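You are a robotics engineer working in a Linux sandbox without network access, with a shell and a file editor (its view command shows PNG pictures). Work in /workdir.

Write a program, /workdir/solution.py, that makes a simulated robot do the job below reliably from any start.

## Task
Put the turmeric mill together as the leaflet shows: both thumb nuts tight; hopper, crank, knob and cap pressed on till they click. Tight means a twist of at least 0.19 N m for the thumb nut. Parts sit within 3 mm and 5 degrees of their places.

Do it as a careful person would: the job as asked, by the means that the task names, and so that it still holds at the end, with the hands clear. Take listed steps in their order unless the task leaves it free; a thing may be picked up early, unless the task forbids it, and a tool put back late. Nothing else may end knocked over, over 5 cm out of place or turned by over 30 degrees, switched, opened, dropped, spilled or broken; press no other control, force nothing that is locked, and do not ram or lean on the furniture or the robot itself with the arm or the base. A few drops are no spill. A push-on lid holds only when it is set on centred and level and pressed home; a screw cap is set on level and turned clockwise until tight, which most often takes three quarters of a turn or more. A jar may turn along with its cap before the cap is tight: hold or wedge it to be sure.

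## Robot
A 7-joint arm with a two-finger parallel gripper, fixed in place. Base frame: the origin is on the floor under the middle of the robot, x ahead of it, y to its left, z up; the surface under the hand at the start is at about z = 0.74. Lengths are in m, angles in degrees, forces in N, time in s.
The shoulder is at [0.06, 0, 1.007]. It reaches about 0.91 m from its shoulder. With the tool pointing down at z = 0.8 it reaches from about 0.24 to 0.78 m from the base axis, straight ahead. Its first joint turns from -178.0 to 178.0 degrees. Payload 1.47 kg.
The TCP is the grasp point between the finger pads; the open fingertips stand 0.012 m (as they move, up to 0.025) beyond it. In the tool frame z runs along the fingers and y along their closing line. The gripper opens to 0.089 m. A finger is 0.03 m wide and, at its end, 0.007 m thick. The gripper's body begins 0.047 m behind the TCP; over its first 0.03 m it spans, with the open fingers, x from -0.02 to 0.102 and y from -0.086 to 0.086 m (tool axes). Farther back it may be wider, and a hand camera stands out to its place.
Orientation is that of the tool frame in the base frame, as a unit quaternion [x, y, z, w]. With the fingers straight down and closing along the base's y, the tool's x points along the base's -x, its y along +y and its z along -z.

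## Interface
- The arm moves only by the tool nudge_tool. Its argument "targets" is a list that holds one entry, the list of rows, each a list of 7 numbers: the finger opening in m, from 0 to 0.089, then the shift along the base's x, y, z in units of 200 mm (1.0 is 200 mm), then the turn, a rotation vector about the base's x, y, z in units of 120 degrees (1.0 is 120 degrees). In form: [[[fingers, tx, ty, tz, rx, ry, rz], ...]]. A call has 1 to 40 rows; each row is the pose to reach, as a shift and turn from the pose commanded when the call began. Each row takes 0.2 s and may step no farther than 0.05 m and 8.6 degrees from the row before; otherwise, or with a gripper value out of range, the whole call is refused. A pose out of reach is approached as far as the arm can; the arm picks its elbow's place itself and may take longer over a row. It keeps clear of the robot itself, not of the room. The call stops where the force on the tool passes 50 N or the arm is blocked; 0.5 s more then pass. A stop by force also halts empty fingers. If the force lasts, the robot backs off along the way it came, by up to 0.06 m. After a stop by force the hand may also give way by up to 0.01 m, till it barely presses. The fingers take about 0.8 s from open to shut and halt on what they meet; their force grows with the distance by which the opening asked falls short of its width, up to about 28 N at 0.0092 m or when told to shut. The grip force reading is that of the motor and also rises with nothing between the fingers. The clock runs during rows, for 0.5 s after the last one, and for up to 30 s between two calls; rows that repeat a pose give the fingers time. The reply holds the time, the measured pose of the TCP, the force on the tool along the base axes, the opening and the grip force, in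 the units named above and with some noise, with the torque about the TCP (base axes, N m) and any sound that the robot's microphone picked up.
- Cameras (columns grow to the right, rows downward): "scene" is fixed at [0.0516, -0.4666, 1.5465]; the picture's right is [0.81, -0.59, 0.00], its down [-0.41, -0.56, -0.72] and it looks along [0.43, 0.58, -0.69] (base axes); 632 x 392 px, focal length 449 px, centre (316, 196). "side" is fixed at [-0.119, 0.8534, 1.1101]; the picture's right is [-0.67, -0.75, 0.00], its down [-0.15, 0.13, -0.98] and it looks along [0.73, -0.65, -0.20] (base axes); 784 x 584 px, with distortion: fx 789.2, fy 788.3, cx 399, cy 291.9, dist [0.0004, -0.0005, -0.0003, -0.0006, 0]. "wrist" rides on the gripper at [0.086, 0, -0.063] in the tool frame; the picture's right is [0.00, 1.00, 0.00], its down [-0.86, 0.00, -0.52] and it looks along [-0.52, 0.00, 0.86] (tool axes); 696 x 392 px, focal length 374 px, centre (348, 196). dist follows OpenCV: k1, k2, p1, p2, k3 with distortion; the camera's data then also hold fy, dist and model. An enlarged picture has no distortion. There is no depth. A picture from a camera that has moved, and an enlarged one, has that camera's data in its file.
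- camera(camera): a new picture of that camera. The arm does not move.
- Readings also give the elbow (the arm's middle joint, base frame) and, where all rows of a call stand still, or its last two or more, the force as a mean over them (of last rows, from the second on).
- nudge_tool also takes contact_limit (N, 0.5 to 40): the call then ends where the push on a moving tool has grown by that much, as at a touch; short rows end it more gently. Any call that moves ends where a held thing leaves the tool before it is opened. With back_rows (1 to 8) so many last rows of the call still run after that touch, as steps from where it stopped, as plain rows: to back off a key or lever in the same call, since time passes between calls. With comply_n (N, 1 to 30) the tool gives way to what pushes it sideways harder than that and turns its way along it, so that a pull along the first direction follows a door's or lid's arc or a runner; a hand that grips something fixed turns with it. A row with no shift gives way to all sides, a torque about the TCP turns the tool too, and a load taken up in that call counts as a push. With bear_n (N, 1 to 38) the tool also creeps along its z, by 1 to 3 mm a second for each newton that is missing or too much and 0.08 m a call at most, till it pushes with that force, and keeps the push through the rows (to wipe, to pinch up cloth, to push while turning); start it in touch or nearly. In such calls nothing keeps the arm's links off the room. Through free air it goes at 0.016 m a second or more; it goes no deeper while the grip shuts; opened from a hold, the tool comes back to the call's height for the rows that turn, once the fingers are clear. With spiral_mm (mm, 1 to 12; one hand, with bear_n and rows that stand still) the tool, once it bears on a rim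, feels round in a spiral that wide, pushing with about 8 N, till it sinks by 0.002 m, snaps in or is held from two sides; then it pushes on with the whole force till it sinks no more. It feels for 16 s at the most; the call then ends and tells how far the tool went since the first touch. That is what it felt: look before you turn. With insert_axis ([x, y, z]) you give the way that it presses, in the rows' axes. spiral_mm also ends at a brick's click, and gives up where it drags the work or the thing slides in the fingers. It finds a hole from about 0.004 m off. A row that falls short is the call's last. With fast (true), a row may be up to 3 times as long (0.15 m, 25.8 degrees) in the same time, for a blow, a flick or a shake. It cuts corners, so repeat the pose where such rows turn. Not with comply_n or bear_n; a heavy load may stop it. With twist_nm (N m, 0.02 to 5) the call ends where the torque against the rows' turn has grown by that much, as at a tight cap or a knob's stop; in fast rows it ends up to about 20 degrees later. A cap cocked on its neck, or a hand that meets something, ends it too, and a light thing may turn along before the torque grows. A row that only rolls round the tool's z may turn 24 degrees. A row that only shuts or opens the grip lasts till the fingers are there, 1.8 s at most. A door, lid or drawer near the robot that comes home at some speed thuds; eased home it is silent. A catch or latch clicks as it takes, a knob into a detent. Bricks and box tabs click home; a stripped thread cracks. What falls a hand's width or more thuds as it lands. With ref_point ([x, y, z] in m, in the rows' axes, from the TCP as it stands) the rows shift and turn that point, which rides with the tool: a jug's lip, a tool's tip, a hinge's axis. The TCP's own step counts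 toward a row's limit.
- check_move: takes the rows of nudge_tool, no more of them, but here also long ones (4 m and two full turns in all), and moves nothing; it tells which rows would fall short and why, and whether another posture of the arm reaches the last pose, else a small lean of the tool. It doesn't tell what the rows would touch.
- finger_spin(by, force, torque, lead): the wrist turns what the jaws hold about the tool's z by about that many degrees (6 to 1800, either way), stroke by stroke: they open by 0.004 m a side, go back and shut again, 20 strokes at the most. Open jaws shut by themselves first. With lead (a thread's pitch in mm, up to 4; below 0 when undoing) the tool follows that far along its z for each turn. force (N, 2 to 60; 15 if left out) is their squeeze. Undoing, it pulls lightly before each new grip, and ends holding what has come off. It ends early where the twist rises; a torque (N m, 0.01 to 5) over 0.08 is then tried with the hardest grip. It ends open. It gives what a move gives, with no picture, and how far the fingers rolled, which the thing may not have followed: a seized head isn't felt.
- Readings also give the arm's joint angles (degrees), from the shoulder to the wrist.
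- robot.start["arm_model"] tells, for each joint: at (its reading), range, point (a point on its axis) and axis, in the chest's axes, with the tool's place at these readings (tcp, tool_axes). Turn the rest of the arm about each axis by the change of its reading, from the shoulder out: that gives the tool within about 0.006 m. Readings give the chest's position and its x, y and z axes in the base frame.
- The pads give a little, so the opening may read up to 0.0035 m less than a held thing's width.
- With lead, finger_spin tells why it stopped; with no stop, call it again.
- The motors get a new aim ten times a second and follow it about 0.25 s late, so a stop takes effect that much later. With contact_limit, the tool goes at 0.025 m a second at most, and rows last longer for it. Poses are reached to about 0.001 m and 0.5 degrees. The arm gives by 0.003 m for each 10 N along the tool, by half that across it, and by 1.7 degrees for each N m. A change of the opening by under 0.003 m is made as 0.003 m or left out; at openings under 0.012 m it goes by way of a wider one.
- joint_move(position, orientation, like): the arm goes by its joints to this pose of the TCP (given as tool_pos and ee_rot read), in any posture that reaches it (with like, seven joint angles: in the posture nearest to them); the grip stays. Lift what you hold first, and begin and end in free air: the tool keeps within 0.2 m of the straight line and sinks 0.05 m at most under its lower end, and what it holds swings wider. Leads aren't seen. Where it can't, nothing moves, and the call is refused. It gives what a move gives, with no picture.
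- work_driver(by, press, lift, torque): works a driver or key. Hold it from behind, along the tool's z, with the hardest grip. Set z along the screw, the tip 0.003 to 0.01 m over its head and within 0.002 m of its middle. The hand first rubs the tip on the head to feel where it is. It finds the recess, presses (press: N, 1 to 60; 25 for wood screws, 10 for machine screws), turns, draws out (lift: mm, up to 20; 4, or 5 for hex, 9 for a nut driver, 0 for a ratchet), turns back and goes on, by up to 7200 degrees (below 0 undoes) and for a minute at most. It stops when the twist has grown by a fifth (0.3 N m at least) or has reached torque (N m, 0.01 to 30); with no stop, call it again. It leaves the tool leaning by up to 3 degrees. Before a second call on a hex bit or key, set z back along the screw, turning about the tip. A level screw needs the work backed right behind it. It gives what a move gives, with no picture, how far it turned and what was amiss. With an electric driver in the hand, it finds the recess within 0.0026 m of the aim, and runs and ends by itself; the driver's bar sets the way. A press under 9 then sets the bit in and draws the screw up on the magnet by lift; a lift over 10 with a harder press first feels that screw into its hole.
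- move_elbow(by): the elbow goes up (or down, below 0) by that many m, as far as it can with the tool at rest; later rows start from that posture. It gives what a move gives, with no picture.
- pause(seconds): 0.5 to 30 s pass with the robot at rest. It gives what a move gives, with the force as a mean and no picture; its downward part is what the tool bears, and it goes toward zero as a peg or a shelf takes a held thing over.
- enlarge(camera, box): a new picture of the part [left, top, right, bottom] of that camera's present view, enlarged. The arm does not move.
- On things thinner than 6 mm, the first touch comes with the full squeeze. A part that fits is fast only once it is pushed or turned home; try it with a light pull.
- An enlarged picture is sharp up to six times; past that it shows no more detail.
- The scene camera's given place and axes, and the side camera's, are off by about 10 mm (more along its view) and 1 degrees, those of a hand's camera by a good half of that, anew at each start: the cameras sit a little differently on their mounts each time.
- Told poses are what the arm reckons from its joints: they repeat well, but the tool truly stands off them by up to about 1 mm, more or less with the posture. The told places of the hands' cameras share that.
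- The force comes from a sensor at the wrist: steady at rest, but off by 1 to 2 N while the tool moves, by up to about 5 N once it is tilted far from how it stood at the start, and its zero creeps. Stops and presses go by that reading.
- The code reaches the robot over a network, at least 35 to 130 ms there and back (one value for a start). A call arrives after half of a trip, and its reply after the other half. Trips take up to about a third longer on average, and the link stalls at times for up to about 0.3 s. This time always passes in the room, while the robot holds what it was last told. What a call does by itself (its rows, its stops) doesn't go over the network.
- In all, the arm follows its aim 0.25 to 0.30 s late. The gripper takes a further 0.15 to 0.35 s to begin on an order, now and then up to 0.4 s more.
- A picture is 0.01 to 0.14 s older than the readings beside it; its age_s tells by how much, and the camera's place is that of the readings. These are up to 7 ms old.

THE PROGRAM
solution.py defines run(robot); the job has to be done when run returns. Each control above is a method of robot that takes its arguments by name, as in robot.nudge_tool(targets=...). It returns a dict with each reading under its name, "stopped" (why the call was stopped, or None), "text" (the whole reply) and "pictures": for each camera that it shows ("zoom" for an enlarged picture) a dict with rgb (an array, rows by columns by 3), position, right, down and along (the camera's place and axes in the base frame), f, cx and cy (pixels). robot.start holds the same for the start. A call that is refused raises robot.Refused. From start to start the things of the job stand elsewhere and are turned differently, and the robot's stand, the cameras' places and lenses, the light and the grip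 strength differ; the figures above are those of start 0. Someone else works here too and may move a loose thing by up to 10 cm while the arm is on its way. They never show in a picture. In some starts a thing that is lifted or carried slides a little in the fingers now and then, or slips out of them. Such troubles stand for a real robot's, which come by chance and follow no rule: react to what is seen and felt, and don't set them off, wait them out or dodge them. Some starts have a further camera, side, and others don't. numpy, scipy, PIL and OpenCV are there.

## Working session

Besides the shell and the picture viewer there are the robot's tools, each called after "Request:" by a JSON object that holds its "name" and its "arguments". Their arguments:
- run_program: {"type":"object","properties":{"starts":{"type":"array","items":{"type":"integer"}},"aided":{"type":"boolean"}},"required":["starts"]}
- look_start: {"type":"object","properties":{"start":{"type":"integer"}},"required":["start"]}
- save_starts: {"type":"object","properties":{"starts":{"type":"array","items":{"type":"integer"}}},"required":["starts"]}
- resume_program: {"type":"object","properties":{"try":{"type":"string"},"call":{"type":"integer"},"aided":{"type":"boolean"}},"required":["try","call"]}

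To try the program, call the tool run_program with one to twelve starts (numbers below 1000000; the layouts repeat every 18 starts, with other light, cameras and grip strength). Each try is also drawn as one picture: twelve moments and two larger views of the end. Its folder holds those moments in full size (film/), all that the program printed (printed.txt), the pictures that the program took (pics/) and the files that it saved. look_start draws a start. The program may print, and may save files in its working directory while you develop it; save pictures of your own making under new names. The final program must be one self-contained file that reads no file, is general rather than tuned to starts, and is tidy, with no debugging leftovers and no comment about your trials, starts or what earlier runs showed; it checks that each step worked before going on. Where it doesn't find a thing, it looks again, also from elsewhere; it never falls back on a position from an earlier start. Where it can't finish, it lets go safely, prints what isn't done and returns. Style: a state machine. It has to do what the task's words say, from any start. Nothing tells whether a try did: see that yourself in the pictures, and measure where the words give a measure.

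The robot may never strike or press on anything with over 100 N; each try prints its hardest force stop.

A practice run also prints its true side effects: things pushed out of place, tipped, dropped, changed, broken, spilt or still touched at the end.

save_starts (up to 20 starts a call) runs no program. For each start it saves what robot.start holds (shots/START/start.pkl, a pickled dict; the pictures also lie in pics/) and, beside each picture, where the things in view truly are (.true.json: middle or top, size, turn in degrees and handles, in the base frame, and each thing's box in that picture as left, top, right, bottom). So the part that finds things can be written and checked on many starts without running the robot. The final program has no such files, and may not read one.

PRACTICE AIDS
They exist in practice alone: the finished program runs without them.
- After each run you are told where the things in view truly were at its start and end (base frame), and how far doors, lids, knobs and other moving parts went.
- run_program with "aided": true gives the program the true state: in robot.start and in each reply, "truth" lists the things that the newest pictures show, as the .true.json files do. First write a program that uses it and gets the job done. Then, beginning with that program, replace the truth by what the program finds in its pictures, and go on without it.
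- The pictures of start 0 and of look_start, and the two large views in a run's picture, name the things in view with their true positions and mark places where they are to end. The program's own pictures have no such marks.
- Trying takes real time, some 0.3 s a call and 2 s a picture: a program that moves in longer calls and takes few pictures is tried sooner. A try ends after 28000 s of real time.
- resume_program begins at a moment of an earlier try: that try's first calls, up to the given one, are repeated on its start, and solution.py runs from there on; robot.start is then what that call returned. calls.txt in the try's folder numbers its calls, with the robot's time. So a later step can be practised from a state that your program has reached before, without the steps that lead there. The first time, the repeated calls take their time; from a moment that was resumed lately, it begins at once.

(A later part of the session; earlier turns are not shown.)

```bash
cd /workdir && cat dev/p5_plan.py dev/p6_bench.py
```

```text
# ---------------------------------------------------------------- planning moves and grips

def hand_boxes(opening):
    """The hand as boxes in the tool's frame, for its half with positive y: low corner, high corner."""
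    tip, gap = tip_length(opening) / MM, opening / 2 / MM
    return MM * np.array([[-15, gap, tip - 8, 15, gap + 7, tip],
                          [-15, gap, tip - 38, 15, gap + 13, tip - 8],
                          [-15, 14, -50, 15, gap + 42, tip - 38],
                          [-20, -50, -77, 20, 50, tip - 72],
                          [-38, -55, -150, 38, 55, -72],
                          [-56, -30, -130, 0, 30, -78],
                          [20, -16, -120, 102, 16, -47]])


def finger_shape(opening):
    x0, y0, _, x1, y1, _ = hand_boxes(opening)[1] / MM
    tip = tip_length(opening) / MM
    return Shape(box(x0, x1, y0 - 0.5, y1, -50, tip), box(x0, x1, -y1, 0.5 - y0, -50, tip))


def lowest(boxes, tool):
    """The height of each box's lowest corner."""
    middle, half = (boxes[:, :3] + boxes[:, 3:]) / 2, (boxes[:, 3:] - boxes[:, :3]) / 2
    up = tool.R[2]
    return tool.p[2] + middle @ [up[0], -abs(up[1]), up[2]] - half @ np.abs(up)


def room(boxes, tool, points):
    """The least distance between the hand and the points."""
    Q = tool.inner(points)
    Q = Q[(np.abs(Q) < [0.16, 0.14, 0.2]).all(1)]
    Q[:, 1] = np.abs(Q[:, 1])
    outside = np.maximum(boxes[:, None, :3] - Q, Q - boxes[:, None, 3:])
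    return (np.linalg.norm(np.maximum(outside, 0), axis=2) + np.minimum(outside.max(2), 0)).min(initial=0.05)


class Setback(Exception):
    """A step that did not go as planned."""


def grip_pose(point, width, dip, R):
    """The tool's pose with the point between the pads and the fingertips' lowest corner dip below it."""
    slope = R[2, 0]
    aside = np.clip(15 * slope, -10, 10) * MM
    depth = (dip - (15 * MM - abs(aside)) * abs(slope)) / -R[2, 2]
    return Pose(point + R @ [aside, 0, depth - tip_length(width)], R)


def closings(part, holds):
    """The holds on a part as it rests, each with the hand's yaws at which the jaws close level on it."""
    if abs(part.pose.axis[2]) > 0.9:
        return [(hold, part.pose.yaw + np.arange(hold.spin, hold.spin + 360, hold.step)) for hold in holds]
    along = heading(part.pose.axis)
    ends = Hold(tuple(part.shape.middle / MM), np.ptp(part.points @ level(along)) / MM, 6)
    return [(holds[0], (along, along + 180))] + [(ends, (along - 90, along + 90))] * (ends.width < 70)


@dataclass
class Grip:
    """One way to take a part. tool and point are in the part's frame; spin is the hand's yaw less the part's."""
    tool: Pose
    point: np.ndarray
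    width: float
    opening: float
    spin: float
    lean: float
    cost: float


class Planner:
    """Finds postures, grips and ways that keep the arm clear of given points."""

    LINK_RADIUS = 0.055

    def __init__(self, arm):
        self.arm, self.kinematics = arm, arm.kinematics

    def link_room(self, joints, points):
        links = self.kinematics.links(joints)
        gap = cdist(links, points[::3]).min(initial=1.0)
        return min(gap, links[:, 2].min() - TABLE_Z) - self.LINK_RADIUS

    def posture(self, tool, boxes, points, margin):
        """Joint angles for a pose in which all stays clear, or None."""
        if lowest(boxes[2:], tool).min() < TABLE_Z + 6 * MM or room(boxes, tool, points) < margin:
            return None
        joints = self.kinematics.solve(tool)
        return joints if joints is not None and self.link_room(joints, points) > 0.01 else None

    def raised(self, tool, height):
        """The pose that much higher, drawn in toward the shoulder as far as reach asks, and its joints."""
        inward = unit((self.kinematics.shoulder - tool.p) * [1, 1, 0])
        for drawn in (0, 0.02, 0.04, 0.07, 0.1):
            pose = tool.shifted(height * UP + drawn * inward)
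            joints = self.kinematics.solve(pose)
            if joints is not None:
                return pose, joints
        return None, None

    def strain(self, tool, opening, points, rise):
        """How awkward it is to come down to a pose from rise above it; None where the arm cannot."""
        boxes = hand_boxes(opening)
        joints = self.posture(tool, boxes, points, 2 * MM)
        if joints is None or self.kinematics.solve(tool.shifted(rise * UP)) is None:
            return None
        gap = min(room(boxes, tool.shifted(height * UP), points) for height in np.arange(0, rise, 0.015))
        if gap < 2 * MM:
            return None
        return abs(joints[6]) / 150 + max(joints[3] - 140, 0) / 20 + 12 * MM / min(gap, 0.03)

    def grips(self, part, holds, leans, points):
        """The ways in which the hand can take a part, the easiest first."""
        found = []
        for hold, yaws in closings(part, holds):
            point, width = np.array(hold.point) * MM, hold.width * MM
            dip = min(hold.dip * MM, part.pose.outer(point)[2] - part.points[:, 2].min() - 1.5 * MM)
            for yaw, lean in itertools.product(yaws, leans):
                tool = grip_pose(part.pose.outer(point), width, dip, tool_attitude(yaw, lean))
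                if room(hand_boxes(width)[3:], tool, part.points) < 3 * MM:
                    continue
                for spare, cost in ((16 * MM, 0), (8 * MM, 1)):
                    opening = min(width + spare, WIDE_OPEN)
                    strain = self.strain(tool, opening, points, hover_height(part, tool))
                    if strain is not None:
                        found.append(Grip(part.pose.inverse() @ tool, point, width, opening, yaw - part.pose.yaw, lean,
                                          cost + strain + abs(lean) / 10))
                        if strain < 2.5:
                            break
        return sorted(found, key=lambda grip: grip.cost)

    def swing_room(self, start, end, boxes, points):
        count = 2 + int(np.abs((end - start) * [1, 1, 1, 1, 0.5, 0.5, 0.25]).max() / 1.5)
        least = 1.0
        for joints in np.linspace(start, end, count):
            tool = self.kinematics.forward(np.radians(joints))[0]
            least = min(least, room(boxes, tool, points), lowest(boxes, tool).min() - TABLE_Z,
                        self.link_room(joints, points))
        return least

    def travel(self, goal, boxes, points):
        """Takes the tool to a pose: up as far as needed, across by the joints, and down."""
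        arm = self.arm
        here = arm.aim
        ways = []
        for height in min(here.p[2], goal.p[2]) + np.arange(0, 0.34, 0.03):
            up, up_joints = self.raised(here, height - here.p[2]) if height > here.p[2] else (here, arm.joints)
            over, over_joints = self.raised(goal, max(height - goal.p[2], 0))
            if up is not None and over is not None:
                ways.append((self.swing_room(up_joints, over_joints, boxes, points), len(ways), up, over, over_joints))
                if ways[-1][0] > 0.03:
                    break
        if not ways or max(ways)[0] < 0.008:
            raise Setback("no clear way for the arm")
        _, _, up, over, over_joints = max(ways)
        stopped = (up is not here and arm.line(up, rest=0)) or arm.swing(over, over_joints) or arm.line(goal)
        if stopped:
            raise Setback(f"the arm was stopped on its way ({stopped})")


def hover_height(part, tool):
    """How far above its grip the hand stops to look at a part."""
    return part.points[:, 2].max() + 0.03 - lowest(hand_boxes(0.04), tool).min()


# ---------------------------------------------------------------- what is where

# Points of the table that the hand looks at, each with the hand's yaw and lean.
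OVERVIEWS = [(0.5, 0.38, -160, 20), (0.76, 0.36, -160, 40), (0.78, 0.03, -180, 40),
             (0.76, -0.28, -200, 40), (0.5, -0.26, -200, 20), (0.5, 0.06, -180, 20)]
OTHER_OVERVIEWS = [(0.42, -0.38, -110, 15), (0.7, -0.42, -110, 25), (0.72, -0.05, -110, 20), (0.44, -0.05, -90, 15),
                   (0.44, 0.18, -270, 15), (0.74, 0.18, -250, 20), (0.66, 0.48, -240, 25), (0.4, 0.48, -240, 15)]


def on_bench(point):
    return 0.2 < point[0] < 1.0 and abs(point[1]) < 0.68


def overlap(a, b):
    """Whether two things would fill the same part of the table."""
    if np.linalg.norm((a.middle - b.middle)[:2]) > a.shape.size + b.shape.size:
        return False
    plans = [cv2.convexHull(np.float32(thing.points[:, :2] / MM)) for thing in (a, b)]
    return cv2.intersectConvexConvex(*plans)[0] > 0.25 * min(cv2.contourArea(plan) for plan in plans)


class Bench:
    """Keeps track of the mill and of the things around it."""

    LEAST_SCORE = 0.25

    def __init__(self, arm, planner):
        self.arm, self.planner = arm, planner
        self.things = []
        self.mill = None
        self.table_z = TABLE_Z
        self.table_shade = None
        self.clutter = np.empty((0, 3))
        self.wanted = {job.kind for job in JOBS}
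        self.fallen = set()

    def points(self, *but):
        """Points on everything that the arm has to keep clear of."""
        return np.vstack([self.clutter] + [thing.points for thing in self.things if thing not in but])

    def obstacles(self, part):
        """What the fingers have to keep clear of when they take a part."""
        return self.points(part)

    def on_axis(self, seat):
        return []

    def screens(self, view, *but):
        """What may hide a thing in a view."""
        near = [thing for thing in self.things
                if thing not in but and view.shows(view.project(thing.points[::10])).any()]
        return [(finger_shape(view.opening), view.tool)] + [(thing.shape, thing.pose) for thing in near]

    def loose(self, kind):
        """The loose things of a kind, the surest first."""
        return sorted((thing for thing in self.things if thing.kind is kind and thing.loose), key=lambda t: -t.score)

    def fitted(self, kind):
        return next(thing for thing in self.things if thing.kind is kind and not thing.loose)

    def finder(self, view):
        screens = [(thing.shape, thing.pose) for thing in self.things if not thing.loose]
        return Finder(view, self.table_shade, self.table_z, screens)

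    def stand_off(self, point, distance, attitudes, row=-6.0):
        """Takes the empty hand to the first of the attitudes from which it sees a point. Tells if there was one."""
        boxes, points = hand_boxes(self.arm.opening), self.points()
        for yaw, lean in attitudes:
            tool = self.arm.facing(point, distance, tool_attitude(yaw, lean), row)
            if self.planner.posture(tool, boxes, points, 0.02) is not None:
                self.planner.travel(tool, boxes, points)
                return True
        return False

    def overview(self, stations):
        """Pictures of the table from high up."""
        self.arm.set_opening(WIDE_OPEN)
        return [self.arm.look() for x, y, yaw, lean in stations
                if self.stand_off(np.array([x, y, self.table_z]), 0.43, [(yaw, lean), (yaw, lean + 10)], row=0)]

    def survey(self):
        """Finds the mill, the leaflet and the parts, and measures how the hand camera sits."""
        views, found = [], []
        for stations in (OVERVIEWS, OTHER_OVERVIEWS):
            views += self.overview(stations)
            self.table_shade = np.median(np.vstack([shades(view)[60:260:4, 150:550:4].reshape(-1, 3) for view in views]), 0)
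            found = [claim for view in views for claim in
                     self.finder(view).search(MILL.shape, MILL.colour, Pose(), range(-146, -33, 8), on_bench)]
            if any(score > self.LEAST_SCORE for score, _ in found):
                break
        else:
            raise Setback("the mill is not to be seen")
        self.mill = Thing(MILL, max(found, key=lambda claim: claim[0])[1], loose=False)
        self.things = [self.mill]
        self.find_leaflet(views)
        self.calibrate()
        self.find_leaflet(views)
        self.take_stock(views)
        self.find_clutter(views)

    def find_leaflet(self, views):
        """The leaflet is known by its picture of the mill from above."""
        self.things = [thing for thing in self.things if thing.kind is not LEAFLET]
        found = [(0.0, None)]
        for finder in map(self.finder, views):
            for score, pose in finder.search(LEAFLET_PLAN, LEAFLET.colour, LEAFLET_STANCE, range(-138, -41, 8), on_bench):
                if score > 0.1:
                    found.append(fit([finder.view], LEAFLET.shape, pose, (20, 20, 0, 0, 0, 10), (12, 8, 5, 3, 2),
                                     finder.screens)[::-1])
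        support, pose = max(found, key=lambda claim: claim[0])
        if support > 0.4:
            self.things.append(Thing(LEAFLET, pose, support, loose=False))

    def calibrate(self):
        """Looks at the mill from all round, and finds the camera's mount with which these views agree."""
        arm, mill, views, sightings = self.arm, self.mill, [], []
        for yaw, lean in ((-90, 0), (-130, 35), (-180, 5), (-230, 35), (-270, 0), (-180, 45)):
            if self.stand_off(mill.pose.outer([0, 0, 0.06]), 0.3, [(yaw, lean), (yaw, lean + 10)]):
                views.append(arm.look())
                finder = Finder(views[-1], self.table_shade, self.table_z)
                found = finder.search(MILL.shape, MILL.colour, Pose(), mill.pose.yaw + np.arange(-3, 4, 3),
                                      lambda point: np.linalg.norm((point - mill.middle)[:2]) < 0.07)
                pose = max(found, key=lambda claim: claim[0], default=(0, mill.pose))[1]
                pose, support = fit(views[-1:], MILL.shape, pose, (10, 10, 10, 1, 1, 2), (6, 5, 4, 3, 2, 1.5, 1, 0.7),
                                    finder.screens)
                if support > 0.45:
                    sightings.append((views[-1].told, views[-1].camera.inverse() @ pose))
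        if len(sightings) < 3:
            raise Setback("the mill is not plain enough in the pictures")

        def placed(x):
            return Pose(x[:3] * MM, turn(x[3:6])), upright(mill.pose.p + x[6:9] * MM, mill.pose.yaw + x[9])

        def misses(x):
            mount, pose = placed(x)
            marks = MILL.shape.hull[::400]
            gaps = [(told @ mount @ seen).outer(marks) - pose.outer(marks) for told, seen in sightings]
            return np.r_[np.ravel(gaps) / MM, x[:3] / 10, x[3:6], x[8] / 2]

        mount, pose = placed(least_squares(misses, np.zeros(10), loss="soft_l1").x)
        arm.mount.p, arm.mount.R = mount.p, mount.R
        mill.pose, mill.score = fit(views, MILL.shape, pose, (2, 2, 1, 0, 0, 1), (2, 1.2, 0.7, 0.5), mount=arm.mount)
        self.table_z = mill.pose.p[2]
        if mill.score < 0.4:
            raise Setback("the views of the mill do not agree")

    def claims(self, finder):
        """Yields every thing that a view might show."""
        for kind in self.wanted | {HOLDER}:
            tilts = kind.tilts if kind in self.fallen else () if kind is SPINDLE else kind.tilts[:1]
            for tilt in tilts:
                yaws = range(0, (kind.period if tilt % 180 == 0 else 360) or 1, 10)
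                for score, pose in finder.search(kind.shape, kind.colour, kind.stance(tilt), yaws, on_bench):
                    yield Thing(kind, pose, score)

    def take_stock(self, views):
        """Brings the loose things up to date. Where two claims meet, the surer one holds."""
        finders = [self.finder(view) for view in views]
        known = [thing for thing in self.things if thing.loose and not self.in_holder(thing)]
        for thing in known:
            verdicts = [finder.judge(thing.shape, thing.kind.colour, thing.pose, thing.turns) for finder in finders
                        if Outline(finder.view, thing.shape, thing.pose, self.screens(finder.view, thing)).share > 0.75]
            if verdicts:
                thing.score, thing.pose = max(verdicts, key=lambda verdict: verdict[0])
        claims = known + [claim for finder in finders for claim in self.claims(finder)]
        spindles = [thing for thing in self.things if self.in_holder(thing)]
        self.things = [thing for thing in self.things if not thing.loose]
        for claim in sorted(claims, key=lambda thing: -thing.score - 0.1 * (thing in known)):
            others = [thing for thing in self.things if thing.kind is not LEAFLET and (thing.loose or thing is self.mill)]
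            if claim.score > self.LEAST_SCORE and not any(overlap(claim, other) for other in others):
                self.things.append(claim)
        if SPINDLE in self.wanted:
            for holder in self.loose(HOLDER):
                self.look_into(holder, views, spindles)

    def look_into(self, holder, views, known):
        """Notes the spindle if it stands in the holder."""
        pose = upright(holder.pose.p + 4 * MM * UP)
        spindle = next((thing for thing in known if thing.pose.gap(pose)[0] < 4 * MM), Thing(SPINDLE, pose, 0.3))
        scores = [fit([view], SPINDLE.shape, pose, (2, 2, 0, 1, 1, 0), screens=self.screens(view))[1] for view in views
                  if Outline(view, SPINDLE.shape, pose, self.screens(view)).share > 0.5]
        spindle.score = max(scores, default=spindle.score)
        if spindle.score > 0.2:
            self.things.append(spindle)

    @staticmethod
    def in_holder(thing):
        return thing.kind is SPINDLE and thing.loose and thing.tilt < 20

    def find_clutter(self, views):
        """Marks the room that is taken up by things which are no part of the job."""
        steps = np.arange(0.25, 1.0, 0.012), np.arange(-0.75, 0.75, 0.012), self.table_z + np.arange(0.01, 0.13, 0.02)
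        grid = np.stack(np.meshgrid(*steps, indexing="ij"), -1)
        seen, filled = np.zeros(grid.shape[:3], bool), np.ones(grid.shape[:3], bool)
        for finder in map(self.finder, views):
            odd = np.uint8((finder.strength > 0.25) | (np.abs(finder.contrast) > 0.3))
            odd = widened(cv2.morphologyEx(odd, cv2.MORPH_OPEN, np.ones((3, 3))), 6)
            pixels = finder.view.project(grid)
            shown = finder.view.shows(pixels) & (finder.view.sample(finder.free, pixels) > 0.5)
            seen |= shown
            filled &= ~shown | (finder.view.sample(odd, pixels) > 0)
        filled[:, :, 0] &= seen[:, :, 0]
        points = grid[np.logical_and.accumulate(filled, 2)]
        self.clutter = points[cdist(points[:, :2], self.points()[::8, :2]).min(1) > 0.06]

    def searches(self, point):
        """Yields ever more views: those at hand, of the table about a point from three sides, and of all of it."""
        if point is not None:
            yield []
            self.arm.set_opening(WIDE_OPEN)
            point = np.array([point[0], point[1], self.table_z])
            outward = heading(point - self.arm.kinematics.shoulder) - 180
            for side in (0, 80, -80):
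                if self.stand_off(point, 0.36, [(outward + side, lean) for lean in (20, 35, 45)]):
                    yield [self.arm.look()]
        yield self.overview(OVERVIEWS)
        yield self.overview(OTHER_OVERVIEWS)

    def measure(self, part, lean):
        """Looks at a part on the mill. Returns where it is and the share of its edges that is seen."""
        yaws = sorted((self.mill.pose.yaw + side for side in (0, 180)),
                      key=lambda yaw: abs(wrap(yaw - tilt_and_yaw(self.arm.aim.R)[1])))
        if not any(self.stand_off(part.middle, distance, [(yaw, lean) for yaw in yaws]) for distance in (0.2, 0.26, 0.33)):
            raise Setback(f"the {part.kind.name} cannot be looked at")
        view = self.arm.look(part.middle, 1.2 * part.shape.size + 0.03)
        screens = self.screens(view, part)
        slack = (3, 3, 1, 0, 0, 2) if part.kind is SCOOP else (0.3, 0.3, 2, 0.5, 0.5, 3 * part.turns)
        return max((fit([view], part.shape, part.pose.shifted(rise * MM * UP), slack, screens=screens, pivot=np.zeros(3))
                    for rise in (0, 4, 8)), key=lambda result: result[1])

    def examine(self, thing):
        """Fits a thing at rest in an enlarged picture. Returns the share of its edges that is seen."""
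        view = self.arm.look(thing.middle, 1.3 * thing.shape.size + 0.02)
        tip = 2 if self.in_holder(thing) else 0
        thing.pose, support = fit([view], thing.shape, thing.pose, (5, 5, 0.3, tip, tip, 5 * thing.turns),
                                  screens=self.screens(view, thing))
        return support

    def free_spots(self, part):
        """Places within easy reach where a part can be put down, the nearest first."""
        points = self.points(part)[:, :2]
        lane = self.mill.pose.outer([[0, y, 0] for y in np.arange(-0.16, 0, 0.01)])[:, :2]
        spots = np.array([self.arm.kinematics.shoulder * [1, 1, 0] + self.table_z * UP + reach * level(angle)
                          for reach in np.arange(0.38, 0.62, 0.03) for angle in range(-45, 46, 3)])
        gaps = cdist(spots[:, :2], np.vstack([points[::2], lane])).min(1) - part.shape.size / 2
        order = np.argsort(np.linalg.norm(spots - part.middle, axis=1) - 6 * np.minimum(gaps, 0.07))
        chosen = []
        for spot in spots[order][gaps[order] > 0.025]:
            if all(np.linalg.norm(spot - other) > 0.06 for other in chosen):
                chosen.append(spot)
        return chosen[:4]
```

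```bash
cd /workdir && cat dev/p7_hand.py dev/p8_job.py
```

```text
# ---------------------------------------------------------------- the part in the hand

class Hand:
    """Takes one part at a time, and knows how it sits between the fingers."""

    def __init__(self, arm, planner, bench):
        self.arm, self.planner, self.bench = arm, planner, bench
        self.part = self.grip = self.grasp = None

    @property
    def pose(self):
        return self.arm.pose @ self.grasp

    @property
    def holds(self):
        return self.part is not None and self.arm.width > self.arm.opening + 2.5 * MM

    def check(self):
        if not self.holds:
            raise Setback(f"the {self.part.kind.name} slipped out of the fingers")

    def take(self, part, grip):
        """Comes down on a part from above it, grips it and lifts it."""
        arm, tool = self.arm, part.pose @ grip.tool
        arm.line(tool.shifted(UP * (hover_height(part, tool) - 0.018)), rest=0)
        arm.line(tool, step=0.01, contact_limit=5)
        if arm.pose.gap(tool)[0] > 2.5 * MM:
            raise Setback(f"the fingers met something beside the {part.kind.name}")
        arm.set_opening(grip.width - 12 * MM)
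        if abs(arm.width - grip.width) > 3.5 * MM:
            arm.set_opening(grip.opening)
            self.bench.things.remove(part)
            raise Setback(f"what the fingers met is not as wide as the {part.kind.name}")
        self.part, self.grip, self.grasp = part, grip, grip.tool.inverse()
        self.bench.things.remove(part)
        arm.shift(0.04 * UP, step=0.015)
        self.check()

    def regard(self):
        """Measures how the part sits in the fingers, where it may have slid. Returns the share of its edges seen."""
        shape, point = self.part.shape, self.grip.point
        view = self.arm.look(self.pose.outer(shape.middle), 1.3 * shape.size + 0.02)
        screens = self.bench.screens(view)
        axes = view.tool.R @ tool_attitude(0, self.grip.lean).T
        swivel = 3 if self.part.kind is CRANK else 0.1

        def fitted(pose, pitch):
            return fit([view], shape, pose, (2, 0.5, 2, 0.1, pitch, swivel), screens=screens, pivot=point, axes=axes)

        before = view.tool @ self.grasp
        pose, support = fitted(before, 0.3)
        if support < 0.75:
            slid = [fitted(before.turned(pitch * axes[:, 1], before.outer(point)).shifted(-sag * MM * UP), 4)
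                    for sag in (-4, 0, 4, 8) for pitch in (-7, 0, 7)]
            pose, support = max([(pose, support + 0.05), *slid], key=lambda result: result[1])
        self.grasp = view.tool.inverse() @ pose
        return support

    def carry(self, pose):
        """Brings the part to a pose through free air."""
        Q = self.grasp.outer(self.part.shape.hull)
        load = np.r_[Q[:, 0].min(), 0, Q[:, 2].min(), Q[:, 0].max(), np.abs(Q[:, 1]).max(), Q[:, 2].max()]
        self.planner.travel(pose @ self.grasp.inverse(), np.vstack([hand_boxes(self.arm.width), load]), self.bench.points())
        self.check()

    def move(self, pose, **options):
        """Moves the part straight to a pose. Returns why it stopped, if it did."""
        stopped = self.arm.line(pose @ self.grasp.inverse(), **options)
        self.check()
        return stopped

    def let_go(self, rise):
        """Opens a little and rises. The part is noted where it was left."""
        part, part.pose = self.part, self.pose
        self.arm.set_opening(self.grip.width + 8 * MM)
        self.bench.things.append(part)
        self.part = None
        self.arm.shift(rise * UP, step=0.02)


# ---------------------------------------------------------------- the job

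@dataclass
class Move:
    """A part, how to take it and where to bring it: to its seat, or to a spot on the table."""
    part: Thing
    grip: Grip
    goal: Pose
    to_seat: bool


class Assembly:
    """The state machine. Each state is a method that returns the next one; a setback leads to recover."""

    MOST_SETBACKS = 8
    MOST_APPROACHES = 16
    TIGHT = 0.3

    def __init__(self, robot):
        self.robot = robot
        self.arm = Arm(robot)
        self.planner = Planner(self.arm)
        self.bench = Bench(self.arm, self.planner)
        self.hand = Hand(self.arm, self.planner, self.bench)
        self.todo = list(JOBS)
        self.move = None
        self.missed = None
        self.trouble = None
        self.setbacks = self.approaches = 0

    def run(self):
        state = self.survey
        while state:
            try:
                state = state()
            except (Setback, self.robot.Refused) as trouble:
                self.trouble = str(trouble)
                self.setbacks += 1
                state = self.recover if self.setbacks <= self.MOST_SETBACKS else self.give_up

    @property
    def job(self):
        return self.todo[0]

    def at_height(self, pose, z):
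        """The pose moved straight up or down, till its foot is z mm over the table."""
        return pose.shifted(UP * (self.bench.table_z + z * MM - pose.p[2]))

    def height(self, pose):
        return (pose.p[2] - self.bench.table_z) / MM

    def needed(self, kind):
        return sum(job.kind is kind for job in self.todo)

    # ------------------------------------------------------------ finding a part

    def survey(self):
        self.bench.survey()
        self.missed = None
        return self.choose

    def choose(self):
        """Settles what to pick up next."""
        if not self.todo:
            return self.inspect
        parts = self.bench.loose(self.job.kind)
        if not parts:
            return self.search
        blockers = self.in_lane() if self.job.kind is SCOOP else []
        if blockers:
            self.move = self.move_aside(blockers[0])
        else:
            self.move = self.move_to_seat(parts[0]) or self.move_nearer(parts[0]) or self.make_room(parts[0])
        if self.move is None:
            raise Setback(f"there is no way to take the {self.job.kind.name}")
        return self.pick

    def search(self):
        """Looks for a missing part: where it was last, then all over the table, from two sets of places."""
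        bench = self.bench
        kind, point = self.missed or (self.job.kind, None)
        self.missed = None
        for views in bench.searches(point):
            bench.take_stock(views)
            if sum(thing.score > 0.38 for thing in bench.loose(kind)) >= self.needed(kind):
                return self.choose
            bench.fallen.add(kind)
        if not bench.loose(self.job.kind):
            self.setbacks += 3
            raise Setback(f"the {self.job.kind.name} is nowhere to be seen")
        return self.choose

    # ------------------------------------------------------------ planning a move

    def in_lane(self):
        """The parts that lie where the scoop is slid in."""
        lane = Shape(box(-34, 34, -165, 0, 7, 80))
        return [thing for thing in self.bench.things if thing.loose and thing.kind.holds and thing.kind is not SCOOP
                and lane.contains(self.bench.mill.pose.inner(thing.points), 0).any()]

    def move_to_seat(self, part, but=None):
        """A move that takes a part straight to its seat, or None."""
        job, mill = self.job, self.bench.mill
        if part.tilt > 20:
            return None
        for grip in self.planner.grips(part, job.kind.holds[:1], job.leans, self.bench.obstacles(but or part)):
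            points, moves = self.bench.points(but or part), []
            for yaw in job.yaws:
                if job.kind.period and abs(wrap(yaw - grip.spin, job.kind.period)) > 1:
                    continue
                seat = mill.pose @ upright(np.array(job.seat) * MM, yaw - grip.spin)
                tool = self.at_height(seat, job.release) @ grip.tool
                boxes = hand_boxes(grip.width + 8 * MM)
                others = self.bench.points(but or part, *self.bench.on_axis(seat))
                joints = self.planner.posture(tool, boxes, points, -3 * MM)
                above = self.arm.kinematics.solve(self.at_height(seat, job.entry + 30) @ grip.tool)
                if joints is not None and above is not None and room(boxes, tool, others) > -1 * MM:
                    moves.append((abs(joints[6]) + 5 * len(moves), len(moves), Move(part, grip, seat, True)))
            if moves:
                return min(moves)[2]
        return None

    def set_downs(self, part, tilts):
        """Yields moves that put a part on a free spot of the table, tilted by one of these angles."""
        spots, points = self.bench.free_spots(part), self.bench.points(part)
        grips = self.planner.grips(part, part.kind.holds, range(-35, 60, 5) if part.tilt > 20 else range(0, 51, 10),
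                                   self.bench.obstacles(part))
        for tilt, grip in itertools.product(tilts, grips):
            axis = tool_attitude(0, grip.lean) @ grip.tool.R[2]
            now = math.degrees(math.atan2(axis[0], axis[2]))
            leans = {grip.lean} if tilt is None else {grip.lean + wrap(side * tilt - now) for side in (-1, 1)}
            for lean, spot, yaw in itertools.product(leans, spots, (-180, -140, -220, -100, -260, -60, -300)):
                if -50 < lean < 60 and (tilt is None or abs(axis[1]) < 0.3):
                    goal = resting(part.shape, tool_attitude(yaw, lean) @ grip.tool.R.T, spot)
                    strain = self.planner.strain(goal @ grip.tool, grip.opening, points, 0.06)
                    if strain is not None and strain < 3:
                        yield Move(part, grip, goal, False)

    def move_aside(self, part):
        return next(self.set_downs(part, [None]), None)

    def move_nearer(self, part, depth=2, but=None):
        """A move by way of the table after which the part can be taken to its seat, or None."""
        lower = sorted(tilt for tilt in {0, *part.kind.tilts} if tilt < part.tilt - 20)
        for tilt in (*lower, None):
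            for move in itertools.islice(self.set_downs(part, [tilt]), 14):
                after = part.at(move.goal)
                if self.move_to_seat(after, but or part) or (depth and after.tilt > 20 and self.move_nearer(after, depth - 1, but or part)):
                    return move
        return None

    def make_room(self, part):
        """A move that takes away the neighbour that is most in the way, or None."""
        near = [thing for thing in self.bench.things if thing.loose and thing.kind.holds and thing is not part]
        for thing in sorted(near, key=lambda thing: np.linalg.norm(thing.middle - part.middle))[:3]:
            move = self.move_aside(thing)
            if move:
                return move
        return None

    # ------------------------------------------------------------ moving a part

    def pick(self):
        """Goes over the part, looks again, and takes it if all is as planned."""
        arm, bench, part, grip = self.arm, self.bench, self.move.part, self.move.grip
        self.approaches += 1
        if self.approaches > self.MOST_APPROACHES:
            self.trouble = f"the {self.job.kind.name} could not be brought to its place"
            return self.give_up
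        planned = part.pose @ grip.tool
        rise = hover_height(part, planned)
        arm.set_opening(grip.opening)
        self.planner.travel(planned.shifted(rise * UP), hand_boxes(arm.opening), bench.points())
        bench.take_stock([arm.look()])
        if part in bench.things and bench.examine(part) < 0.4:
            bench.things.remove(part)
        if part not in bench.things:
            self.missed = part.kind, part.middle
            return self.search
        tool = part.pose @ grip.tool
        if self.planner.strain(tool, grip.opening, bench.obstacles(part), rise) is None:
            return self.choose
        self.hand.take(part, grip)
        if not self.move.to_seat:
            return self.set_down
        return self.slide_in if part.kind is SCOOP else self.lower_in

    def set_down(self):
        hand, goal = self.hand, self.move.goal
        hand.carry(goal.shifted(0.015 * UP))
        hand.regard()
        hand.move(goal.shifted(-1.5 * MM * UP), step=0.005, contact_limit=2)
        part = hand.part
        hand.let_go(0.02 + np.ptp(part.at(goal).points[:, 2]))
        part.pose = goal
        return self.choose

    def sight(self):
        """Measures the part in the hand and what it goes onto. Returns its pose for each height on its way in."""
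        arm, bench, hand, job = self.arm, self.bench, self.hand, self.job
        hand.regard()
        view = arm.look()
        load = [(hand.part.shape, hand.pose)]
        mill, support = fit([view], MILL.shape, bench.mill.pose, (1, 1, 0.5, 0, 0, 0.2), (2, 1.2, 0.7),
                            bench.screens(view, bench.mill) + load)
        error = mill @ bench.mill.pose.inverse() if support > 0.4 else Pose()
        seat = error @ self.move.goal
        if job.mate:
            mate = bench.fitted(job.mate)
            top = np.array([PIN_X, 0, 24.2] if job.mate is CRANK else [0, 0, 129]) * MM
            view = arm.look(mate.pose.outer(top) - 0.01 * UP, 0.06)
            sway = 0 if job.mate is CRANK or self.needed(BUSH) == 0 else 2
            pose, support = fit([view], mate.shape, error @ mate.pose, (0.3, 0.3, 0.5, sway, sway, 3 * mate.turns),
                                (6, 4, 3, 2, 1.2, 0.7, 0.5) if sway or mate.turns else (1, 0.7, 0.5),
                                bench.screens(view, mate) + load, pivot=5 * MM * UP)
            if support > 0.45:
                tip = pose.outer(top)
                R = turn(np.degrees(np.cross(UP, pose.axis))) @ seat.R
                return lambda z: Pose(tip + pose.axis * (mill.p[2] + z * MM - tip[2]), R)
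        return lambda z: seat.shifted((z - job.seat[2]) * MM * UP)

    def lower_in(self):
        """Lowers the part onto or into its mate, feeling round where it catches."""
        hand, job = self.hand, self.job
        hand.carry(self.at_height(self.move.goal, job.entry + 14))
        for _ in range(3):
            way = self.sight()
            hand.move(way(job.entry + 3))
            for feel in (True, True, False):
                stopped = hand.move(way(job.release), step=0.005, contact_limit=6)
                if not stopped or self.height(hand.pose) < job.release + 2.5:
                    hand.regard()
                    if self.height(hand.pose) < job.release + 2.5:
                        return self.tighten if job.kind is THUMB_NUT else self.release
                    break
                if feel:
                    self.arm.stand(3, bear_n=9, spiral_mm=2.5, insert_axis=[0, 0, -1])
                    hand.check()
                    aside = (hand.pose.p - way(self.height(hand.pose)).p) * [1, 1, 0]
                    way = lambda z, way=way, aside=aside: way(z).shifted(aside)
            hand.move(self.at_height(hand.pose, job.entry + 14), step=0.01)
        raise Setback(f"the {job.kind.name} does not go in")

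    def slide_in(self):
        """Slides the scoop between its rails, up to the stop; it feels to both sides for the gap."""
        hand, job = self.hand, self.job
        ahead, right = self.bench.mill.pose.R[:, 1], self.bench.mill.pose.R[:, 0]
        hand.carry(self.move.goal.shifted(-0.076 * ahead + 0.012 * UP))
        seat = self.sight()(job.seat[2] + 2)
        for aside in (0, 1, -1, 2, -2, 3, -3, 4, -4):
            hand.move(seat.shifted(-0.075 * ahead + 0.8 * MM * aside * right), step=0.005)
            hand.move(seat.shifted(-0.06 * ahead + 0.8 * MM * aside * right), step=0.003, contact_limit=3)
            if np.dot(seat.p - hand.pose.p, ahead) < 0.065:
                hand.move(seat.shifted(2 * MM * ahead + 0.8 * MM * aside * right), step=0.005, contact_limit=6)
                break
        if np.dot(seat.p - hand.pose.p, ahead) > 2 * MM:
            hand.move(hand.pose.shifted(ahead * (np.dot(seat.p - hand.pose.p, ahead) - 0.076)), step=0.01)
            raise Setback("the scoop does not slide in")
        self.arm.shift(-0.5 * MM * ahead - 2.5 * MM * UP, step=0.002, contact_limit=3)
        return self.release

    def tighten(self):
        """Turns the nut down its thread till it is tight on the bridge."""
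        for _ in range(6):
            stopped = self.arm.call("finger_spin", by=1800, force=15, torque=self.TIGHT, lead=1)
            self.arm.opening = self.arm.width
            if stopped:
                break
        if "twist" not in (stopped or "") or self.height(self.hand.pose) > self.job.seat[2] + 2.5:
            raise Setback("the thumb nut is not tight on the bridge")
        return self.release

    def release(self):
        hand, job, part = self.hand, self.job, self.hand.part
        tips = lowest(hand_boxes(self.arm.width), self.arm.pose).min()
        hand.let_go(max(self.bench.table_z + (job.entry + 12) * MM - tips, 0.03))
        part.pose, part.loose = self.move.goal, False
        return self.check

    # ------------------------------------------------------------ checking and pressing

    def check(self):
        """Looks whether the part sits in its place."""
        job, part = self.job, self.move.part
        pose, support = self.bench.measure(part, 15 if job.kind in (SPACER, CONE_BURR) else 0)
        return self.press if job.press is not None else self.tick_off

    def press(self):
        """Presses the part home with the fingertips, till it clicks."""
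        arm, job, part = self.arm, self.job, self.move.part
        arm.set_opening(job.press * MM)
        boxes, points = hand_boxes(arm.opening), self.bench.points()
        top = self.at_height(part.pose, job.top).p
        yaw = min((self.bench.mill.pose.yaw + side for side in (0, 180)), key=lambda yaw: abs(wrap(yaw - tilt_and_yaw(arm.aim.R)[1])))
        tool = Pose(top + tip_length(arm.opening) * UP, tool_attitude(yaw))
        self.planner.travel(tool.shifted(0.025 * UP), boxes, points)
        arm.line(tool.shifted(-2 * MM * UP), step=0.004, contact_limit=3)
        touch, arm.sounds = arm.aim, ""
        way = 0.37 * unit((arm.kinematics.shoulder - top) * [1, 1, 0]) - UP
        for depth in range(6, 43, 4):
            arm.line(touch.shifted(depth * MM * way), step=0.002)
            if clicked(arm.sounds) or arm.force[2] > 40 or arm.reading["stopped"]:
                break
        arm.line(touch, step=0.006, rest=0)
        arm.line(tool.shifted(0.03 * UP))
        if not clicked(arm.sounds):
            raise Setback(f"the {job.kind.name} did not click")
        return self.tick_off

    def tick_off(self):
        kind = self.todo.pop(0).kind
        self.setbacks = self.approaches = 0
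        self.move = None
        if not self.needed(kind):
            self.bench.wanted.discard(kind)
        return self.choose

    def inspect(self):
        for thing in self.bench.things:
            if thing.kind in (CRANK, KNOB, CAP) and not thing.loose:
                self.bench.measure(thing, 0)
        return None

    # ------------------------------------------------------------ when something goes wrong

    def recover(self):
        arm, hand, bench = self.arm, self.hand, self.bench
        if bench.mill is None or bench.mill.score < 0.4:
            return self.survey
        if self.move and not self.move.part.loose:
            return self.give_up
        if hand.holds:
            return self.give_up
        if hand.part:
            bench.fallen.add(hand.part.kind)
            self.missed, hand.part = (hand.part.kind, hand.pose.p), None
        arm.shift(0.04 * UP)
        return self.search if self.missed else self.choose

    def give_up(self):
        print(f"Stopped: {self.trouble}. Not done: {', '.join(job.kind.name for job in self.todo)}.")
        return None


def clicked(sounds):
    return "snap" in sounds or "click" in sounds


def run(robot):
    Assembly(robot).run()
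```

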